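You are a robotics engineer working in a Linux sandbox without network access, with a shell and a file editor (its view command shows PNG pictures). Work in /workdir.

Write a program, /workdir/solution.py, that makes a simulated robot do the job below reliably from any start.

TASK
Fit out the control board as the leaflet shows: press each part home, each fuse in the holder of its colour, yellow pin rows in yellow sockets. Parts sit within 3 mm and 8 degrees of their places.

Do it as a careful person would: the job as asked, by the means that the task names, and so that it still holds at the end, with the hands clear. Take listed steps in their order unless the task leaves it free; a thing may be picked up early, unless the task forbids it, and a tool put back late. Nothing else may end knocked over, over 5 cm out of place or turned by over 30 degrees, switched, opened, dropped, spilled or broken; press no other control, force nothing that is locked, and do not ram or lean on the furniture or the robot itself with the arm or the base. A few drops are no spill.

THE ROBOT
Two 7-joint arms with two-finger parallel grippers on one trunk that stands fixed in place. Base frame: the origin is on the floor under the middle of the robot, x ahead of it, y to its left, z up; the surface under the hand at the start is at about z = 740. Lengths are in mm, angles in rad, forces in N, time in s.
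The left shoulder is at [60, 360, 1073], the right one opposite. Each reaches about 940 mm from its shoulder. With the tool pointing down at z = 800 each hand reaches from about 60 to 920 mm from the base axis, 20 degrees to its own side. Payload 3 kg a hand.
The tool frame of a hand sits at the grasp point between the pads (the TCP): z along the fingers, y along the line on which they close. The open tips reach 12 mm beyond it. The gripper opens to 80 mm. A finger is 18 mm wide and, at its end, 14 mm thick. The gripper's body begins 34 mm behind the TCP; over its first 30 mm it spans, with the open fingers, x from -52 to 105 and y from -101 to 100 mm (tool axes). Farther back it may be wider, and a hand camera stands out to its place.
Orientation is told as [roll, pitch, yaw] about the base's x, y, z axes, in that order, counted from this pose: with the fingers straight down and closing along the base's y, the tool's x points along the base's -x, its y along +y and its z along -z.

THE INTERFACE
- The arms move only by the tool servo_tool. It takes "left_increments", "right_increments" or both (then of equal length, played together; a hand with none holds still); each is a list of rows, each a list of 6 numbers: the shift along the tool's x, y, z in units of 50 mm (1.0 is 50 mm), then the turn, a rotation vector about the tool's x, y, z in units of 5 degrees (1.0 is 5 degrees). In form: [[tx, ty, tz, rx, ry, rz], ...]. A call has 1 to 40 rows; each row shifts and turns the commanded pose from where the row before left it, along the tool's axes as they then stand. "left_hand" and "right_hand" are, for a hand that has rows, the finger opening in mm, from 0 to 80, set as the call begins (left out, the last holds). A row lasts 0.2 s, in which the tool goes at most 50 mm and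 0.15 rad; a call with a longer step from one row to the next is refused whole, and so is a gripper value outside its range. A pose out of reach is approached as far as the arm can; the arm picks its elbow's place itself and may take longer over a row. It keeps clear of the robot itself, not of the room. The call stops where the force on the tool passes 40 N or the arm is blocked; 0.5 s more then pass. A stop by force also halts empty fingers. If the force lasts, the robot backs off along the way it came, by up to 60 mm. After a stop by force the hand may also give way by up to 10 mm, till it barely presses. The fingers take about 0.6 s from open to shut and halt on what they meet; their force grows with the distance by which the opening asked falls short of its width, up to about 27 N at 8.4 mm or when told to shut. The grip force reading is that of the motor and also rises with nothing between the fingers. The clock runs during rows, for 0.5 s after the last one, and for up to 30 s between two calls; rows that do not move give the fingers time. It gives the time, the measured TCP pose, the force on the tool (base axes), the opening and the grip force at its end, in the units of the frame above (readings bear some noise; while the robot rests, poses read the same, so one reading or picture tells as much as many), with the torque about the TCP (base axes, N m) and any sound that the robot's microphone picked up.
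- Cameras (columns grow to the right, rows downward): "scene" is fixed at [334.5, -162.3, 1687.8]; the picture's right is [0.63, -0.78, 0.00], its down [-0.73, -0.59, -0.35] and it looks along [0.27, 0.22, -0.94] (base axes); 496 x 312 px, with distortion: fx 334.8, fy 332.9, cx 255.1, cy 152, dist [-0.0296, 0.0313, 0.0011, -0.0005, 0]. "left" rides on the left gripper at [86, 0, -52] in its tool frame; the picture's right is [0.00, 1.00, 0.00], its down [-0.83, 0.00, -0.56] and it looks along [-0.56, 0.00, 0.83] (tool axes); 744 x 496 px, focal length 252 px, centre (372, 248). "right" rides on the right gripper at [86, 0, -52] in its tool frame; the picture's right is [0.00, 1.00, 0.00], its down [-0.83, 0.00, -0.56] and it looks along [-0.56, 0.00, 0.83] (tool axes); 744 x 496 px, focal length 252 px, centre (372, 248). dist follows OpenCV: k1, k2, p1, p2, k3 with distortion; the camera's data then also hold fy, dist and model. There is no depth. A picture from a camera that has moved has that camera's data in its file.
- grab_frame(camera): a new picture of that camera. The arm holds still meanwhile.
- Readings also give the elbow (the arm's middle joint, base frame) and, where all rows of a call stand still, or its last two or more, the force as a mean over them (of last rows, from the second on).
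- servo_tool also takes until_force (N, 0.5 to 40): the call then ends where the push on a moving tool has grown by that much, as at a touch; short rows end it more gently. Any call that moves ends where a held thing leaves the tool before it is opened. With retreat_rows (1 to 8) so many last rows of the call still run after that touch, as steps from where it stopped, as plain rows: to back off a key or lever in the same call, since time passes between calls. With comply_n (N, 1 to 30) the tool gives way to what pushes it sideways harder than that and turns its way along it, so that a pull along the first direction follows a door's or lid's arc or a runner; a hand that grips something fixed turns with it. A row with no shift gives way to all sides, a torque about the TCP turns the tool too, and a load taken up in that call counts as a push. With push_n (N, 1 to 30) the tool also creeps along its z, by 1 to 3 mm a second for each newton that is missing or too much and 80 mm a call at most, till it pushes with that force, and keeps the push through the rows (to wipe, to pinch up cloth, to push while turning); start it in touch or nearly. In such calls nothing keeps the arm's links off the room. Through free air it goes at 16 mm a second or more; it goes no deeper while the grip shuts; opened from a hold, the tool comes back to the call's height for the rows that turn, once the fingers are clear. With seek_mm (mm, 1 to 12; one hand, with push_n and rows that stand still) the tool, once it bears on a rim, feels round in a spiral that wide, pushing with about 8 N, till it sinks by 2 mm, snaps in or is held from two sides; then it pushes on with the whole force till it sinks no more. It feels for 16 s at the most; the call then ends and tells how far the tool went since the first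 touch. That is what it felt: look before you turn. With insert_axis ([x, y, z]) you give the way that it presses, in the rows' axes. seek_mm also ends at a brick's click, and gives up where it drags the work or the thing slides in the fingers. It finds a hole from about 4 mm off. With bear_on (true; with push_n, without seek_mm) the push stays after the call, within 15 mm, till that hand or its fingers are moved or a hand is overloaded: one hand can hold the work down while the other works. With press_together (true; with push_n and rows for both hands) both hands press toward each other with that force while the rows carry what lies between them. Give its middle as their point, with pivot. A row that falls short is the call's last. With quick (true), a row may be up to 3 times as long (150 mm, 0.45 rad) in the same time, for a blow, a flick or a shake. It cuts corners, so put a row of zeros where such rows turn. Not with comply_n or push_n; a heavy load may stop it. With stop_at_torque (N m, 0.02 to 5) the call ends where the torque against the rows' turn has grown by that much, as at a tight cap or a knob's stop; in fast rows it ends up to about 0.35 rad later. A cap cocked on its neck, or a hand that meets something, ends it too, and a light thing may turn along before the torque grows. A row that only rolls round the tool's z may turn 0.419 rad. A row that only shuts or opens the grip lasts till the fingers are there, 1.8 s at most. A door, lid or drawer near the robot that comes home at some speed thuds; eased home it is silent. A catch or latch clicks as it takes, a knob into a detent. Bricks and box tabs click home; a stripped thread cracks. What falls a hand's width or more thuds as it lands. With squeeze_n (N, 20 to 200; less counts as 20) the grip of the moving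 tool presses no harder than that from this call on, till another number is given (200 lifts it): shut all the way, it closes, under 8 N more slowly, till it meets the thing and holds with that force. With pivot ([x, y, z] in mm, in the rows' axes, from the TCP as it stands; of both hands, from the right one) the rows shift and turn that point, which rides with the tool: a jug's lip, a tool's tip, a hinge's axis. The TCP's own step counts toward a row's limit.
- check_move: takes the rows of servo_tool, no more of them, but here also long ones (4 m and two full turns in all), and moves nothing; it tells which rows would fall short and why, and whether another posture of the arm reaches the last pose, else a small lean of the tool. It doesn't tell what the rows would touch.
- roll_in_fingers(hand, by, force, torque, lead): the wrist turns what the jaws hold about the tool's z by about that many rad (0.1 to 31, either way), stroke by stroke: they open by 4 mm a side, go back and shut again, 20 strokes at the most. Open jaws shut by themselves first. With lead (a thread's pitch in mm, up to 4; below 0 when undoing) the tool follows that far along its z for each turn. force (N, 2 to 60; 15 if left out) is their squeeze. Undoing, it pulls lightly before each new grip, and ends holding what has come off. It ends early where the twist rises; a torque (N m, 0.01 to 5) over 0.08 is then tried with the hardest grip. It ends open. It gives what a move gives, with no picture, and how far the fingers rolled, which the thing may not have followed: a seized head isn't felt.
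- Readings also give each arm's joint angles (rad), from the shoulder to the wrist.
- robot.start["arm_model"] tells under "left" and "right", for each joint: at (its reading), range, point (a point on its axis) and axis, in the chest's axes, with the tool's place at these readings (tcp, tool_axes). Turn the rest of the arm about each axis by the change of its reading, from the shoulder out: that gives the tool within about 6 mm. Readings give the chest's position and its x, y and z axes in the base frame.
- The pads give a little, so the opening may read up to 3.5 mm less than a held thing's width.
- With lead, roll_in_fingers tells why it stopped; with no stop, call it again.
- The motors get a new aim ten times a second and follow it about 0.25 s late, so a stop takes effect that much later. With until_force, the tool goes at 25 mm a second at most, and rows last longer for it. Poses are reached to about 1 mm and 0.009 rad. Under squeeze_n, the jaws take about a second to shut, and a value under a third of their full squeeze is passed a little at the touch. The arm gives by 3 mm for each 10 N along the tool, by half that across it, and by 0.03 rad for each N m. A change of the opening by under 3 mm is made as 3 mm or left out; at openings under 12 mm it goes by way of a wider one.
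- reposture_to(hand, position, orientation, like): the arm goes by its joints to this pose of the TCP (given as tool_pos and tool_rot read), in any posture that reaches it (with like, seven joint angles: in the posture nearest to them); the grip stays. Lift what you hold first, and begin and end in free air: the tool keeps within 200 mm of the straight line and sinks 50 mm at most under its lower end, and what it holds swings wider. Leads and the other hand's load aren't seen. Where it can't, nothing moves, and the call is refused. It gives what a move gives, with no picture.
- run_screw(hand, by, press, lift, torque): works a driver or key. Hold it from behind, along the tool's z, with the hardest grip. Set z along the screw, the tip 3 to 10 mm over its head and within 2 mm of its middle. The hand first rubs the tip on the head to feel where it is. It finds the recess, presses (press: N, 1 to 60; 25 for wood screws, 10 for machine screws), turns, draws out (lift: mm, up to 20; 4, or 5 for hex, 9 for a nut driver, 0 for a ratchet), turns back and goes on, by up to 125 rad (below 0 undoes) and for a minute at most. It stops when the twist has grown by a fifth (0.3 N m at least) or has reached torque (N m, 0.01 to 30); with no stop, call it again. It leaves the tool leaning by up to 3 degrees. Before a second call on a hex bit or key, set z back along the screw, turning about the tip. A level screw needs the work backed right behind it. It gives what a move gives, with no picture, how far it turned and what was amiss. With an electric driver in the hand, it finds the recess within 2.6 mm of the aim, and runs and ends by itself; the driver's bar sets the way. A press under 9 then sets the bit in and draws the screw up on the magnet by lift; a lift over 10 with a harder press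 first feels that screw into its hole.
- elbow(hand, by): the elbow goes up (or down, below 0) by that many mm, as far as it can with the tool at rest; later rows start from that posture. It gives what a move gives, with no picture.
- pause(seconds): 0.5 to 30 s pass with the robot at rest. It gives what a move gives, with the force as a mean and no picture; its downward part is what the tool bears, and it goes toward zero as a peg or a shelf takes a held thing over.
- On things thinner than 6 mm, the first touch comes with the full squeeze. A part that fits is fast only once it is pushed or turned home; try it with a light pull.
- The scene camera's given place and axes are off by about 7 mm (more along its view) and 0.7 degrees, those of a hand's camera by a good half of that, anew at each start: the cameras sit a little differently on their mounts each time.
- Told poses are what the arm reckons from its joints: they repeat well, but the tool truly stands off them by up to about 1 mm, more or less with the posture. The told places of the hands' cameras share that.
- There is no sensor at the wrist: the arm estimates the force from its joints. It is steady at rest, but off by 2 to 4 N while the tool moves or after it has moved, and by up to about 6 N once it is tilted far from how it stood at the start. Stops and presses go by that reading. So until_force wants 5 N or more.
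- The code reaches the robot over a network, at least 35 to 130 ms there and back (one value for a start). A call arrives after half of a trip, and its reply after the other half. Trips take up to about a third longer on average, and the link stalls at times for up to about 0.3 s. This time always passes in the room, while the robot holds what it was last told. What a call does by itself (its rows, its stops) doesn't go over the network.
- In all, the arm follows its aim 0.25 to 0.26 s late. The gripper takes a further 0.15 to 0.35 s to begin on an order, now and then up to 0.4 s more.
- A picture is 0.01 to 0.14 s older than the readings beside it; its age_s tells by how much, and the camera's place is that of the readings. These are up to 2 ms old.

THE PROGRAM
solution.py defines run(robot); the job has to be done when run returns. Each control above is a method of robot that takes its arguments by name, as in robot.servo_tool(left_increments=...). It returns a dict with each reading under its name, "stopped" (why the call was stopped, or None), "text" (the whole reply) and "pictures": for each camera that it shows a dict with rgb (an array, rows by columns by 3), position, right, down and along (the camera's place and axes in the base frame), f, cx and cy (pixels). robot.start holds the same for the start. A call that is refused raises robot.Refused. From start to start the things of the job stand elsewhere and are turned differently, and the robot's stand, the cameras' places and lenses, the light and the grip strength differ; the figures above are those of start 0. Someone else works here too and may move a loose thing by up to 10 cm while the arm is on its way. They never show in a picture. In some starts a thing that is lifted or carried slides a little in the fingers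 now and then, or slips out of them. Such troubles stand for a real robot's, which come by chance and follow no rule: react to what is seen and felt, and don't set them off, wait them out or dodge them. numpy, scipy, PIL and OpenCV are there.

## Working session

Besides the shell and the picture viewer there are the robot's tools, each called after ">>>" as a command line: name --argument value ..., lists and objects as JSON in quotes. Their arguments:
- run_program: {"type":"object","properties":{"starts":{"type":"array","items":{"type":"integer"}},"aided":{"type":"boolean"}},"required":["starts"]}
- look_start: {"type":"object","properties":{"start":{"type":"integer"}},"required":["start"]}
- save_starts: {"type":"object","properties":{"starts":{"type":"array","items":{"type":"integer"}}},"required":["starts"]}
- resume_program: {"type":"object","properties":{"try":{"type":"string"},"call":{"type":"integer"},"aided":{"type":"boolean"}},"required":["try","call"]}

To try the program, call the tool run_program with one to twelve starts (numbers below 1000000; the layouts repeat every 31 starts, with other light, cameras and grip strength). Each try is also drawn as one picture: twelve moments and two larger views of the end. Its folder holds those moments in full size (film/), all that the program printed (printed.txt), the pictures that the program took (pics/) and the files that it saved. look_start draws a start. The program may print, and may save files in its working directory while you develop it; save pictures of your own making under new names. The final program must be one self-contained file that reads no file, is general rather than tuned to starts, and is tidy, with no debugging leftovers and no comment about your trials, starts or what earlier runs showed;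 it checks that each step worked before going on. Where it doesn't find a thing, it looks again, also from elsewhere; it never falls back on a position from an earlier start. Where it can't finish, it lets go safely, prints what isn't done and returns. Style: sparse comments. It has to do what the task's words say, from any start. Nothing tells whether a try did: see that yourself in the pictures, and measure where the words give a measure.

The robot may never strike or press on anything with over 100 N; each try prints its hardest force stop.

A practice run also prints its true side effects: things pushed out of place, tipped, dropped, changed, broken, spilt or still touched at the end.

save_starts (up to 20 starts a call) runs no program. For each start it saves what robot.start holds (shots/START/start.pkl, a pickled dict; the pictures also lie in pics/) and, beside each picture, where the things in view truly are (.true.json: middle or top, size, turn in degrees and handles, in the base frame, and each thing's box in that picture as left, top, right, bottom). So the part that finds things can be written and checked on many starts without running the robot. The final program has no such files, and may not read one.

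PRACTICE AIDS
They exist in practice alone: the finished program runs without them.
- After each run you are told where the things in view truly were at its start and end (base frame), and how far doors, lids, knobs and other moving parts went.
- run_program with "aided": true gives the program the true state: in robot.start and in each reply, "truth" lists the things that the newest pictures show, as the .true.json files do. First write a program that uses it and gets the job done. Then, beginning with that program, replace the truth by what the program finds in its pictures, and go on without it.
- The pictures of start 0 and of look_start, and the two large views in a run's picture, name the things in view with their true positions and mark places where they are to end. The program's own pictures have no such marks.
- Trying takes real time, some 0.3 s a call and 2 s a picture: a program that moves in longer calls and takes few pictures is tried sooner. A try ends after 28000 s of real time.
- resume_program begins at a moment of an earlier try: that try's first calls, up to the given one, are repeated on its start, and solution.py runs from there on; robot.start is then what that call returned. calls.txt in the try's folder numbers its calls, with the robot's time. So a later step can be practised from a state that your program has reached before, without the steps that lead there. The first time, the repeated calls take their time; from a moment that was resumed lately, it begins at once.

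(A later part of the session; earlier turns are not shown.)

```bash
cd /workdir; cat src/60_bench.py src/62_grasps.py src/75_routes.py src/80_handling.py
```

```text
# ---------------------------------------------------------------- getting to know the bench

FLOORS = Boxes.spanning((-900, 900, -420, 700, -200, TABLE_TOP), (-270, 270, -110, 110, -200, KIT_TOP),
                        (-88, 88, -63, 63, -200, 0))
FIXTURES = Boxes.joined(
    [FLOORS, Boxes.spanning(*((x * 78, x * 97, y * 49, y * 73, KIT_TOP, 1.5) for x in (-1, 1) for y in (-1, 1)))]
    + [Boxes.around(shape).at(lead) for shape, lead in NESTS + MARKS[:len(SEATS)]])
UNCHARTED = Boxes.spanning(*((side * 410, side * 700, -200, 200, TABLE_TOP, TABLE_TOP + 110) for side in (-1, 1)))
LEAFLET_LEAN = 35
ASIDE = 0, -50, 50


def leaflet_boxes(foot, half=215):
    """The room of a leaflet that leans back from a foot line along x."""
    return Boxes.spanning((-half, half, 0, 120, -20, 330)).at(foot @ turn(x=-LEAFLET_LEAN))


def white_balance(view, board):
    """The gains that make the table in front of the kit board grey."""
    table = view.sample(lattice(board @ shift(z=TABLE_TOP), np.arange(-330, 330, 5), np.arange(-260, -140, 5))) + 1
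    tint = np.nanmedian((table / table.mean(2, keepdims=True)).reshape(-1, 3), 0)
    return 1 / np.clip(np.nan_to_num(tint, nan=1), 0.8, 1.25)


class Bench(Cell):
    """Finds the board, sets the cameras right and learns what stands around."""

    def __init__(self, robot):
        super().__init__(robot)
        self.seated, self.foot, self.clutter = {}, None, None
        self.tried, self.inspected, self.empty, self.surveys, self.unsure = [], [], [], 0, set()

    def set_board(self, board, doubt=0.0):
        self.board = board
        leaflet = leaflet_boxes(board @ shift(0, 130, TABLE_TOP), 330) if self.foot is None else leaflet_boxes(self.foot)
        clutter = [UNCHARTED.at(board)] + (self.clutter or [])
        seated = [part.kind.boxes.at(self.seat(k)) for k, part in self.seated.items()]
        self.fixed = Boxes.joined([FIXTURES.at(board).grown(doubt), leaflet] + clutter + seated)

    def seat(self, k):
        return self.board @ MARKS[k][1]

    def things(self, without=None):
        known = [(shape, self.board @ lead) for shape, lead in [(TRAY, np.eye(4))] + NESTS + MARKS]
        known += [(part.kind.shape, self.seat(k)) for k, part in self.seated.items()]
        return known + [(part.kind.shape, part.pose) for part in self.loose if part is not without]

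    def glance(self, hand, point, distance, yaw, lean):
        """Looks at a point from about there; None if the hand cannot get near such a pose."""
        changes = np.array(list(product((0, 15, 35, 70), (0, -25, 25, -55, 55), (0, -10, 12, 26, 40))))
        poses = [hand.facing(point, distance + d, yaw + y, lean + tip) for d, y, tip in changes]
        if self.choose(hand, poses, abs(changes) @ (0.04, 0.04, 0.06)) is not None:
            return hand.look()

    def locate_board(self, views):
        for attempt, hand in enumerate(self.hands * 3):
            board, score = find_board(views, (640, 0), 280, 3)
            if score > 0.35:
                return self.set_board(board, 15)
            self.park(hand.other)
            view = self.glance(hand, (620, hand.side * 60 * attempt, TABLE), 380, 0, 25)
            views = [view] if view else views
        raise Trouble("the board is not to be seen")

    def calibrate(self, hand):
        """Sets a hand's camera by its fingers and by the board; gives the board's pose as this arm finds it."""
        hand.grip(46)
        views = [self.glance(hand, apply(self.board, (-150 * hand.side, -250, TABLE_TOP)), 210, 0, 5) or hand.look()]
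        hand.grip(14)
        views.append(hand.look())
        hand.gain = hand.gain * white_balance(views[0], self.board)
        starts = [shift(a / 2, b, a * 0.87) for a, b in product((-5, 0, 5), (-4, 0, 4))]
        hand.mount = inv(sight_fingers(hand, views, starts)) @ hand.mount
        hand.grip(0)
        sightings, board, side = [], self.board, hand.side
        for distance, yaw, lean in ((190, 0, 10), (150, -55 * side, 28), (140, 0, 34), (145, 0, 5), (150, 60, 26),
                                    (150, 110, 22), (170, 30, 18), (170, -30, 18), (210, 0, 25)):
            view = self.glance(hand, board[:3, 3], distance, yaw, lean) if len(sightings) < 6 else None
            if view is None:
                continue
            seen, information, gain = fit_board(view, board) if sightings else (board, None, 0)
            if gain < 0.08:
                seen, information, gain = fit_board(view, find_board([view], board[:3, 3], 50, 2)[0])
            if gain > 0.08:
                if len(sightings) == 1:
                    hand.blur = min((0.35, 0.5, 0.7, 0.9, 1.2, 1.5), key=lambda blur: misfit_at(view, seen, blur))
                sightings.append((view.tool, inv(view.pose) @ seen, whitener(information, 0.1, 0.3)))
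                board = seen if len(sightings) == 1 else board
                self.set_board(board, 3)
        if len(sightings) < 3:
            raise Trouble(f"the {hand.name} camera does not make out the board")
        hand.mount, board = hand_eye(hand, sightings, board)
        return board

    def prepare(self):
        self.locate_board([hand.look() for hand in self.hands])
        boards = []
        for hand in self.hands:
            self.park(hand.other)
            boards.append(self.calibrate(hand))
        self.set_board(level(between(*boards, 0.5)))

    def sweep(self, hand, count):
        """Views of the half of the bench on this hand's side; later sweeps reach farther and look from other sides."""
        self.park(hand.other)
        hand.grip(0)
        spots = [(40, -90, -20, 8), (160, -90, 20, 8), (280, -80, -10, 8), (280, 100, 25, 22), (170, 110, -25, 22),
                 (50, 120, 20, 22)]
        if count:
            front = TABLE_EDGE + 110 - self.board[0, 3]
            spots = [(290, front, 0, 8), (90, front, 0, 8)] + spots + [(30, 0, 0, 5)]
        views = [self.glance(hand, apply(self.board, (-x * hand.side, y, KIT_TOP)), 185,
                             -(yaw + ASIDE[count % 3]) * hand.side, lean) for x, y, yaw, lean in spots]
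        return [view for view in views if view]


# ---------------------------------------------------------------- ways to hold a part

class Grasps:
    """Tool poses in a part's frame, each with the width held, the fingers' play on opening, and a cost."""

    def __init__(self, pose, width, cost, play=2.0):
        self.pose, self.width = pose, width
        self.cost, self.play = cost + 0 * width, play + 0 * width

    @staticmethod
    def of(hand):
        """The grasp in which a hand has its part."""
        return Grasps(inv(hand.held.pose)[None], np.array([hand.span]), 0)

    def __getitem__(self, index):
        return Grasps(self.pose[index], self.width[index], self.cost[index], self.play[index])

    def __len__(self):
        return len(self.width)

    def __add__(self, other):
        return Grasps(*(np.concatenate([getattr(self, key), getattr(other, key)]) for key in ("pose", "width", "cost", "play")))

    def dearer(self, cost):
        """The same grasps at an added cost, without those that it rules out."""
        return Grasps(self.pose, self.width, self.cost + cost, self.play)[np.isfinite(self.cost + cost)]

    def moved(self, before, after=np.eye(4)):
        return Grasps(before @ self.pose @ after, self.width, self.cost, self.play)

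    def fingers(self, play=None):
        return finger_boxes(self.width, self.width + 2 * (self.play if play is None else play), swept=True).at(self.pose)

    def bearings(self):
        """Numbers the different orientations; gives the cheapest grasp of each and every grasp's number."""
        order = np.argsort(self.cost)
        keys = np.round(self.pose[order, :3, :3].reshape(-1, 9) * 50 + 0.123).astype(int)
        _, first, number = np.unique(keys, axis=0, return_index=True, return_inverse=True)
        return order[first], number.ravel()[np.argsort(order)]


def face_grasps(shape, axis, cell=0.6):
    """The grasps that close on a part's body along its x (0) or y (1), from all round that axis."""
    u, z = (grid.ravel() for grid in np.meshgrid(np.arange(-21 + cell / 2, 21, cell), np.arange(-12 + cell / 2, 24, cell)))
    low, high = shape.low[:, :, None], shape.high[:, :, None]
    inside = (low[:, 1 - axis] < u) & (u < high[:, 1 - axis]) & (low[:, 2] < z) & (z < high[:, 2])
    far, near = np.where(inside, high[:, axis], -99).max(0), np.where(inside, low[:, axis], 99).min(0)
    points = np.c_[u * axis, u * (1 - axis), z][far > near]
    far, near = far[far > near], near[far > near]
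    side, depth = (grid.reshape(-1, 1) for grid in np.meshgrid(np.arange(-14, 15, 2), np.arange(-22, 9, 1.0)))
    found = None
    for angle in range(0, 360, 15):
        tool = shift(*shape.centre) @ turn(z=90 * (1 - axis)) @ turn(y=angle)
        across, _, along = apply(inv(tool), points).T
        across, along = abs(across - side), along - depth
        lane = (across < PAD_HALF + 1) & (along < PAD_TIP + 1)
        outer, inner = np.where(lane, far, -99).max(1, keepdims=True), np.where(lane, near, 99).min(1, keepdims=True)
        touch = (across < PAD_HALF - 0.5) & (along > PAD_ROOT) & (along < PAD_TIP - 0.5)
        touch = (touch & (far > outer - 0.7) & (near < inner + 0.7) & (points[:, 2] > 0)).astype(float)
        count = touch.sum(1) + 1e-6
        middle = touch @ points / count[:, None]
        spread = np.sqrt(np.maximum(touch @ (points ** 2).sum(1) / count - (middle ** 2).sum(1), 1e-6))
        lopsided = abs(middle[:, 1 - axis])
        overlap = np.maximum((touch * (PAD_TIP - along)).max(1), 0.5)
        cost = 6 / spread + 25 / (count * cell ** 2) + 4 / overlap + 0.12 * lopsided + 0.002 * (side ** 2)[:, 0]
        poses = np.tile(tool, (len(side), 1, 1))
        poses[:, :3, 3] += side * tool[:3, 0] + depth * tool[:3, 2] + (outer + inner) / 2 * np.eye(3)[axis]
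        some = Grasps(poses, (outer - inner)[:, 0], cost)[cost < 9]
        found = found + some if found else some
    return found


def rough_grasps(kind, pose):
    """Grasps from above at any turn, in the base frame; they only serve to carry a part."""
    boxes = kind.boxes.at(pose)
    cube = np.array(list(product(np.linspace(-1, 1, 9), repeat=3)))
    points = np.concatenate([apply(middle, cube * size[:3]) for middle, size in zip(boxes.poses, boxes.sizes)])
    side, depth = (grid.reshape(-1, 1) for grid in np.meshgrid(np.arange(-9, 10, 3), np.arange(-18, 3, 1.0)))
    found = kind.grasps[:0]
    for yaw, lean in product(range(0, 180, 15), (0, -15, 15, -30, 30)):
        tool = shift(*apply(pose, kind.weight)) @ turn(z=yaw) @ DOWN @ turn(y=lean)
        x, y, z = apply(inv(tool), points).T
        inside = np.minimum(PAD_HALF - abs(x - side), PAD_TIP - z + depth)
        ends, spots = [], []
        for sign in (1, -1):
            ends.append(np.where(inside > -1, sign * y, -99).max(1, keepdims=True))
            touch = (inside > 1.2) & (z - depth > PAD_ROOT) & (sign * y > ends[-1] - 1.5)
            spots.append(touch @ np.c_[x, z] / np.where(touch.any(1), touch.sum(1), np.nan)[:, None])
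        width = (ends[0] + ends[1])[:, 0]
        cost = 2 + 10 * norm(spots[0] - spots[1], axis=1) / width + 0.12 * norm(spots[0] + spots[1], axis=1)
        cost += 0.1 * abs(side[:, 0]) + 0.15 * np.maximum(-6 - depth[:, 0], 0)
        poses = np.tile(tool, (len(side), 1, 1))
        poses[:, :3, 3] += np.c_[side, (ends[0] - ends[1]) / 2, depth] @ tool[:3, :3].T
        found += Grasps(poses, width, cost)[(width > 3) & (cost < 14)]
    return found.dearer(7 * kind.pricks(found.moved(inv(pose))))


def with_room(grasps, obstacles, both_ways=True):
    """Those of some grasps, given in the base frame, that leave the hand room; the fingers get the play that suits."""
    grasps = grasps[grasps.pose[:, 2, 2] < -0.6]
    gap = grasps.fingers(1.5).gap(obstacles, 3)
    grasps = grasps.dearer(np.where(gap > 0.1, 0.8 / np.maximum(gap, 0.6), np.inf))
    plays, raised = np.array([1.5, 2.5, 3.5, 5.0]), grasps.moved(shift(z=3))
    slack = np.array([np.minimum(raised.fingers(play).gap(obstacles, 5) * 1.3 + 0.3, play) for play in plays])
    grasps.play = plays[slack.argmax(0)]
    grasps = grasps.dearer(3 / np.maximum(slack.max(0), 0.1) + 2.5 * (1 + grasps.pose[:, 2, 2]))
    if both_ways:
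        grasps += grasps.moved(np.eye(4), turn(z=180))
    gap = np.minimum(*(PALM.at(grasps.pose @ shift(z=-back)).gap(obstacles, 20) for back in (0, STANDOFF)))
    return grasps.dearer(np.where(gap > 5, 6 / np.maximum(gap, 5), np.inf))


def couples(giving, taking, count=6):
    """The best pairs of grasps by which two hands can hold a part at once, as indices and costs."""
    i, j = np.nonzero(giving.pose[:, :3, 2] @ taking.pose[:, :3, 2].T < 0.06)
    (ones, one), (others, other) = giving.bearings(), taking.bearings()
    sort = one[i] * len(others) + other[j]
    sorts, index = np.unique(sort, return_inverse=True)
    a, b = giving[ones[sorts // len(others)]], taking[others[sorts % len(others)]]
    roomy = (PALM.at(a.pose @ shift(z=-8)).gap(PALM.at(b.pose @ shift(z=-8)), 8) > -2)[index]
    i, j, sort = i[roomy], j[roomy], sort[roomy]
    cost, found = giving.cost[i] + taking.cost[j], {}
    order = np.argsort(cost)[np.unique(np.geomspace(2000, len(cost) + 2000, 20000).astype(int)[1:-1]) - 2000] if len(i) else i
    for batch in np.array_split(order, len(order) // 1000 + 1) if len(order) else ():
        if len(found) >= count and sorted(pair[0] for pair in found.values())[count - 1] < cost[batch[0]] + 1.5:
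            break
        a, b = giving[i[batch]], taking[j[batch]]
        near = a.fingers(2).gap(b.fingers(3), 4)
        batch, a, b, near = batch[near > 0.7], a[near > 0.7], b[near > 0.7], near[near > 0.7]
        far = np.minimum(PALM.at(a.pose).gap(PALM.at(b.pose) + b.fingers(3), 15), PALM.at(b.pose).gap(a.fingers(2), 15))
        for k, total in zip(batch[far > 4], (cost[batch] + 5 / near + 16 / np.maximum(far, 4))[far > 4]):
            found[sort[k]] = min(found.get(sort[k], (np.inf,)), (total, i[k], j[k]))
    return sorted(found.values())[:count]


# ---------------------------------------------------------------- planning a part's way to its seat

HANDOVER, DETOUR = 2.0, 40.0
ROCKING = {"radio": 8, "display": 2, "driver": 1}  # gripped across its pin rows, a part may tip when an end pin catches


class Planner(Finder):
    """Chooses grasps, and places for the hands to meet."""

    def within_reach(self, hand, grasps, obstacles):
        if not len(grasps):
            return grasps
        first, number = grasps.bearings()
        return grasps.dearer(self.postures(hand, grasps.pose[first], obstacles)[1][number])

    def at_seat(self, hand, grasps, k, both_ways=False):
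        """Those of some grasps, in the part's frame, with which a hand can put the part into a seat."""
        obstacles, found = self.scenery(), grasps[:0]
        for twin in KINDS[SEATS[k][0]].twins:
            seat = self.seat(k) @ twin
            roomy = with_room(grasps.moved(seat), obstacles, both_ways)
< truncated lines 275-310 >
...oard[0, 3] - x, y, TABLE + z) for x, y, z in product((105, 140, 175, 215), sides, heights)]

    def pairings(self, hand, tools, others, cost):
        """The best few of many pairs of poses that the two arms can take at once, each as its number and two postures."""
        scenery, hint = self.scenery(), cost + np.random.default_rng(0).random(len(cost)) * 3
        keep = np.argsort(hint)[:min(np.isfinite(hint).sum(), 900)]
        keep = keep[(PALM.at(tools[keep]) + PALM.at(others[keep])).gap(scenery) > 25][:120] if len(keep) else keep
        if not len(keep):
            return []
        mine, effort = self.postures(hand, tools[keep], scenery)
        its, more = self.postures(hand.other, others[keep], scenery)
        arms = hand.chain.links(mine), hand.other.chain.links(its)
        room = np.minimum((arms[0] + PALM.at(tools[keep])).gap(arms[1]), arms[0].gap(PALM.at(others[keep])))
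        total = np.where(room > 20, cost[keep] + effort + more, np.inf)
        best = []
        for n in np.argsort(total)[:np.isfinite(total).sum()]:
            if len(best) < 4 and all(np.divide(apart(others[keep[n]], others[k]), (50, 30)).max() > 1 for k, _, _ in best):
                best.append((keep[n], mine[n], its[n]))
        return best

    def meetings(self, hand, links, costs):
        """Places for both hands, the best first, with the other tool at one of some poses in this tool's frame.

        Each is the pose's number, this tool's pose and the two postures."""
        turns = [turn(z=yaw) @ turn(x=tip) @ turn(y=roll)
                 for yaw, tip, roll in product((-35, 0, 35), (-25, 0, 25), range(0, 360, 30))]
        places = np.array([shift(*spot) @ turned for spot in self.stages((-70, 0, 70), (55, 80, 115, 170)) for turned in turns])
        tools = np.concatenate([places @ align((0, 0, 1) - link[:3, 2], (0, -hand.side, 0)) for link in links])
        number = np.repeat(np.arange(len(links)), len(places))
        others = tools @ np.array(links)[number]
        rise = np.maximum(tools[:, 2, 2], others[:, 2, 2])
        cost = np.array(costs)[number] + 0.6 * self.peril(tools[:, :3, 3]) + np.where(rise < 0.3, np.maximum(rise, -0.2), np.inf)
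        return [(number[n], tools[n], mine, its) for n, mine, its in self.pairings(hand, tools, others, cost)]

    def showings(self, hand):
        """Poses and postures of both hands in which both cameras see a held part, at right angles, against bare table."""
        middle = np.array([0, 0, 12])
        own = unit(hand.mount[:3, 3] - middle)
        places = np.array([shift(*spot) @ turn(z=yaw) for spot in self.stages((-60, 60), (55, 70, 90, 120, 160))
                           for yaw in range(0, 360, 20)])
        holder, tools, others, spots = PALM + finger_boxes(30) + LUMP.at(shift(z=10)), [], [], []
        for side, ahead, roll in product((-1, 1), (0.3, 0.5), range(0, 360, 30)):
            way = unit((0, side, 0) + ahead * np.cross(own, (0, 1, 0)))
            link = shift(*middle + 105 * way) @ align((0, 0, 1), -way) @ turn(z=roll) @ turn(x=-18) @ inv(hand.other.mount)
            if (PALM + finger_boxes(0, 80)).at(link).gap(holder) > SWING_ROOM:
                tools.append(places @ align(own + way, (0, 0, 1)) @ shift(*-middle))
                others.append(tools[-1] @ link)
                rays = np.array([own, way]) @ tools[-1][:, :3, :3].transpose(0, 2, 1)
                spots.append(places[:, None, :3, 3] - rays * (places[:, 2:3, 3:] - TABLE) / rays[..., 2:])
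        tools, others, spots = np.concatenate(tools), np.concatenate(others), np.concatenate(spots)
        bare = np.minimum(-110 - apply(inv(self.board), spots)[..., 1], spots[..., 0] - TABLE_EDGE).min(1)
        cost = np.maximum(70 - bare, 0) / 8 + 0.6 * self.peril(tools[:, :3, 3])
        for poses, side in ((tools, hand.side), (others, -hand.side)):
            cost += 3 * np.maximum(poses[:, 1, 2] * side + 0.2, 0) + 3 * np.maximum(-poses[:, 0, 2] - 0.2, 0)
        return [(tools[n], mine, others[n], its) for n, mine, its in self.pairings(hand, tools, others, cost)]

    def bring_together(self, hand, tool, mine, other, its):
        """Takes both hands to their poses; the empty one first makes way for the one that has the part."""
        body = hand.other.body(hand.other.pose) + hand.other.chain.links(hand.other.joints)[0]
        path = hand.joints + (mine - hand.joints) * np.linspace(0, 1, 12)[:, None]
        if self.room(hand, path, body).min() < SWING_ROOM + 5:
            self.park(hand.other)
        self.travel(hand, tool, mine)
        self.travel(hand.other, other, its)


# ---------------------------------------------------------------- handling a part

def grip_prior(part, views, degrees, mm):
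    """A prior on a held part that may be so far off about and along the tool's axes; one view tells no depth."""
    tool, spring = views[0].tool, stiffness(degrees, mm)
    if len(views) == 1:
        sight = unit(part.middle - apply(inv(tool), views[0].pose[:3, 3]))
        spring[3:, 3:] += np.outer(sight, sight) / 0.2 ** 2
    link = carry(inv(part.pose) @ shift(*part.middle))
    return tool @ part.pose, link.T @ spring @ link


def refit_held(part, views, degrees, mm):
    """A held part as some views show it, the holder's first, if it sits about as it did."""
    seen = refine(part, views, [], grip_prior(part, views, degrees, mm), 0.15 * (len(views) - 1))
    return part.at(inv(views[0].tool) @ seen.pose)


def measure_held(part, views):
    """The same where it may have slid or swung between the fingers, or be the other way round."""
    kind, tool, middle = part.kind, views[0].tool, shift(*part.middle)
    poses = [tool @ middle @ shift(x, 0, z) @ turn(y=tilt) @ inv(middle) @ part.pose
             for x, z in ((0, 0), (0, 5), (5, 0), (-5, 0), (0, -5)) for tilt in (0, -18, 18, -36, 36)]
    prior, first = grip_prior(part, views, (4, 15, 4), (4, 0.6, 4)), [tool @ refit_held(part, views, (1, 3, 1), (2, 0.4, 2)).pose]
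    for step, keep in ((3, 4), (2, 2), (1, 1)):
        patches = part_patches(kind, views, [], np.concatenate([apply(pose, kind.outline.verts) for pose in poses + first]), step, 6)
        fits = sorted((fit(patches, pose, prior, 0.15, 8) for pose in poses + first * (step < 3)), key=lambda found: found[1])
        poses = [pose for pose, _, _ in fits[:keep]]
    pads = finger_boxes(views[0].width + 2).at(tool)
    seen = right_way_round(part.at(poses[0]), views, [], lambda kind, poses: -kind.boxes.at(poses).gap(pads, 0))
    return refit_held(seen.at(inv(tool) @ seen.pose), views, (1, 3, 1), (2, 0.4, 2))


def both_views(hand):
    """What the holder's camera and the other hand's see of a held part."""
    own, other = hand.look(), hand.other.look(settled=True)
    other.things += own.things
    return [own, other]


class Handler(Planner):
    """Picks parts up, measures how they sit in the fingers, passes them on and puts them down."""

    def take(self, hand, part, grasp, target):
        """Notes that the fingers have shut on a part, for which they were aimed at a target."""
        off = (inv(hand.pose) @ target)[:3, 3] * (1, 0, 1)
        hand.held, hand.span = part.at(shift(*off) @ inv(grasp.pose)), hand.width + 1

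    def pick(self, hand, part, grasp):
        """Shuts the fingers on a loose part, once a look from above has shown it to be still there."""
        kind, opening = part.kind, grasp.width + 2 * grasp.play
        self.tried.append(part.pose @ grasp.pose)
        self.clear_away(hand.other, part.middle)
        hand.grip(opening)
        self.travel(hand, part.pose @ grasp.pose @ shift(z=-STANDOFF))
        view, things = hand.look(), self.things(part) + kit_piece(self.board, part.middle)
        seen = refine(part, [view], things, held_still(kind, part.pose, (1, 1, 4), (2.5, 2.5, 0.3)), 0)
        score = sum(plainness(seen, [view], things))
        plain = score > 0.3 and kind.differ(seen.pose, part.pose)[0] < 4
        trace("hover", seen.middle - part.middle, score, plain, views=[view], things=[(kind.shape, seen.pose)])
        self.loose.remove(part)
        if not plain and norm(self.inspected[-1] - part.middle) > 25:
            raise Lost(kind, part.middle)
        pose = (seen if plain else part).pose
        target, stops = pose @ grasp.pose, FLOORS.at(self.board) + kind.boxes.at(pose)
        deeper = 2.5 * (finger_boxes(grasp.width + 2).at(target @ shift(z=2)).gap(stops) < 0)
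        hand.move(target @ shift(z=6 - STANDOFF))
        there = hand.touch(target @ shift(z=deeper), 2.5 + deeper) < 2.5 + deeper
        trace("down", dg(log(inv(target) @ hand.pose)), deeper, hand.force)
        if there:
            pricks = kind.pricks(grasp)
            hand.grip((min(grasp.width, kind.top + kind.pins) - 2) * pricks, gently=pricks)
        trace("grip", hand.width, grasp.width, hand.readings[hand.name + "_grasp_force"], kind.pricks(grasp))
        if not hand.gripping or hand.width < min(grasp.width / 2, 7):
            hand.grip(opening)
            hand.move(target @ shift(z=-STANDOFF))
            raise Lost(kind, part.middle)
        self.take(hand, part, grasp, target)

    def show(self, hand, skip):
        """Holds a part where both cameras see it, passing over so many of the best places."""
        for fresh in (False, True):
            if fresh:
                hand.showings = self.showings(hand)
            for place in hand.showings[skip:] + hand.showings[:skip]:
                try:
                    return self.bring_together(hand, *place)
                except NoWay as why:
                    trace("no showing", why)
        raise NoWay("the hands find no place to look at the part")

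    def gauge(self, hand):
        """Measures how a part sits in the fingers, and which way round."""
        last = None
        for attempt in range(3):
            self.show(hand, attempt)
            part, views = hand.held, both_views(hand)
            seen = measure_held(part, views)
            sharp = max(plainness(seen.at(views[0].tool @ seen.pose), [view], [])[0] for view in views)
            trace("gauge", hand.name, seen.middle - part.middle, dg(log(seen.pose @ inv(part.pose)))[:3], sharp, seen.lead,
                  views=views, things=[(part.kind.shape, views[0].tool @ seen.pose)])
            if sharp > 0.11 or last and sharp > 0.03 and part.kind.alike(seen.pose, last.pose, 3):
                hand.held = seen
                if seen.lead > 40 or attempt == 2:
                    return
            last = seen
        raise NoWay("it is not plain how the part is held")

    def meet(self, giver, takes, costs):
        """Brings the hands together for one of some grasps; gives that grasp."""
        taker, links = giver.other, giver.held.pose @ takes.pose
        for n, tool, mine, its in self.meetings(giver, links, costs):
            try:
                near = tool @ links[n] @ shift(z=-STANDOFF - 10)
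                self.bring_together(giver, tool, mine, near, taker.chain.solve(near[None], its[None])[0][0])
                taker.grip(takes.width[n] + 2 * takes.play[n])
                return takes[n]
            except NoWay as why:
                trace("no meeting", why)
        raise NoWay("the hands find no place to meet")

    def pass_over(self, giver, ends):
        """Hands the part to the other hand, in one of the given grasps; gives the hand that has it then."""
        taker, part, giving = giver.other, giver.held, Grasps.of(giver)
        pairs = couples(giving, ends)
        if not pairs:
            raise NoWay("the other hand cannot take the part")
        takes, plays = ends[[j for _, _, j in pairs]], np.array([2.5, 3.5, 5.0])
        holder = (PALM + finger_boxes(giver.width)).at(giving.pose[0])
        takes.play = plays[np.argmax([np.minimum(takes.fingers(play).gap(holder), 0.6 * play) for play in plays], 0)]
        grasp = self.meet(giver, takes, [cost for cost, _, _ in pairs])
        views = both_views(giver)
        seen = refit_held(part, views, 0.7, (1.5, 0.3, 1.5))
        trace("spot", seen.middle - part.middle, "grasp", grasp.pose[:3, 3], grasp.pose[:3, 2], grasp.width, grasp.play,
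              pairs[0][0], views=views, things=[(part.kind.shape, views[0].tool @ seen.pose)])
        if norm(seen.middle - part.middle) > 1.5:
            return giver
        target = giver.pose @ between(part.pose, seen.pose, 0.5) @ grasp.pose
        taker.move(target @ shift(z=6 - STANDOFF))
        there = taker.touch(target, 2) < 2
        if there:
            taker.grip(0)
        trace("taken", dg(log(inv(target) @ taker.pose)), taker.width, taker.force, giver.force)
        if not there or not -3.5 < taker.width - grasp.width < 1.5:
            taker.grip(grasp.width + 2 * grasp.play)
            taker.move(target @ shift(z=-STANDOFF - 10))
            return giver
        self.take(taker, part, grasp, target)
        giver.release(2.5)
        giver.move(giver.pose @ shift(z=-STANDOFF - 15))
        return taker

    def free_spots(self):
        """Clear places on the table before the kit board, the best first."""
        spots = apply(self.board, list(product(range(-200, 201, 50), (-165, -200), (TABLE_TOP,))))
        crowd = [sum(max(90 - norm((spot - part.middle)[:2]), 0) for part in self.loose) for spot in spots]
        return spots[np.argsort(np.array(crowd) + norm(spots[:, :2] - (470, 0), axis=1) / 10)]

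    def layings(self, hand, spot):
        """Tool poses that lay the held part at a spot, flat if may be, and their costs."""
        part, kind = hand.held, hand.held.kind
        rests = [kind.lying(turn(z=yaw) @ rest @ twin, spot, spot[2])
                 for rest in kind.rests for twin in kind.twins for yaw in range(0, 360, 30)]
        anyhow = [kind.lying(turn(z=yaw) @ DOWN @ frame(part.pose[:3, :3]), spot, spot[2]) for yaw in range(0, 360, 30)]
        tools = np.array(rests + anyhow) @ inv(part.pose)
        drop = np.maximum(0.3 - finger_boxes(hand.span, hand.span + 8).at(tools).gap(FLOORS.at(self.board)), 0)
        tools[:, 2, 3] += drop
        costs = drop + 5 * (1 + tools[:, 2, 2]) + 0.4 * (np.array(rests + anyhow)[:, 2] @ np.r_[kind.weight, 1] - spot[2])
        costs[len(rests):] += 8
        costs[(PALM.at(tools).gap(self.scenery()) < 6) | (tools[:, 2, 2] > -0.6)] = np.inf
        return tools, costs

    def put_down(self, hand):
        """Lays the held part on the free table; tells where."""
        for spot in self.free_spots()[:4]:
            self.clear_away(hand.other, spot)
            tools, costs = self.layings(hand, spot)
            n = self.above(hand, tools, costs)
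            if n is not None:
                hand.touch(shift(z=-4) @ tools[n], 12)
                trace("laid", (hand.pose - tools[n])[:3, 3], costs[n])
                hand.release(4)
                hand.move(hand.pose @ shift(z=-STANDOFF - 10))
                return spot
        raise NoWay("there is no way to put the part down")
```

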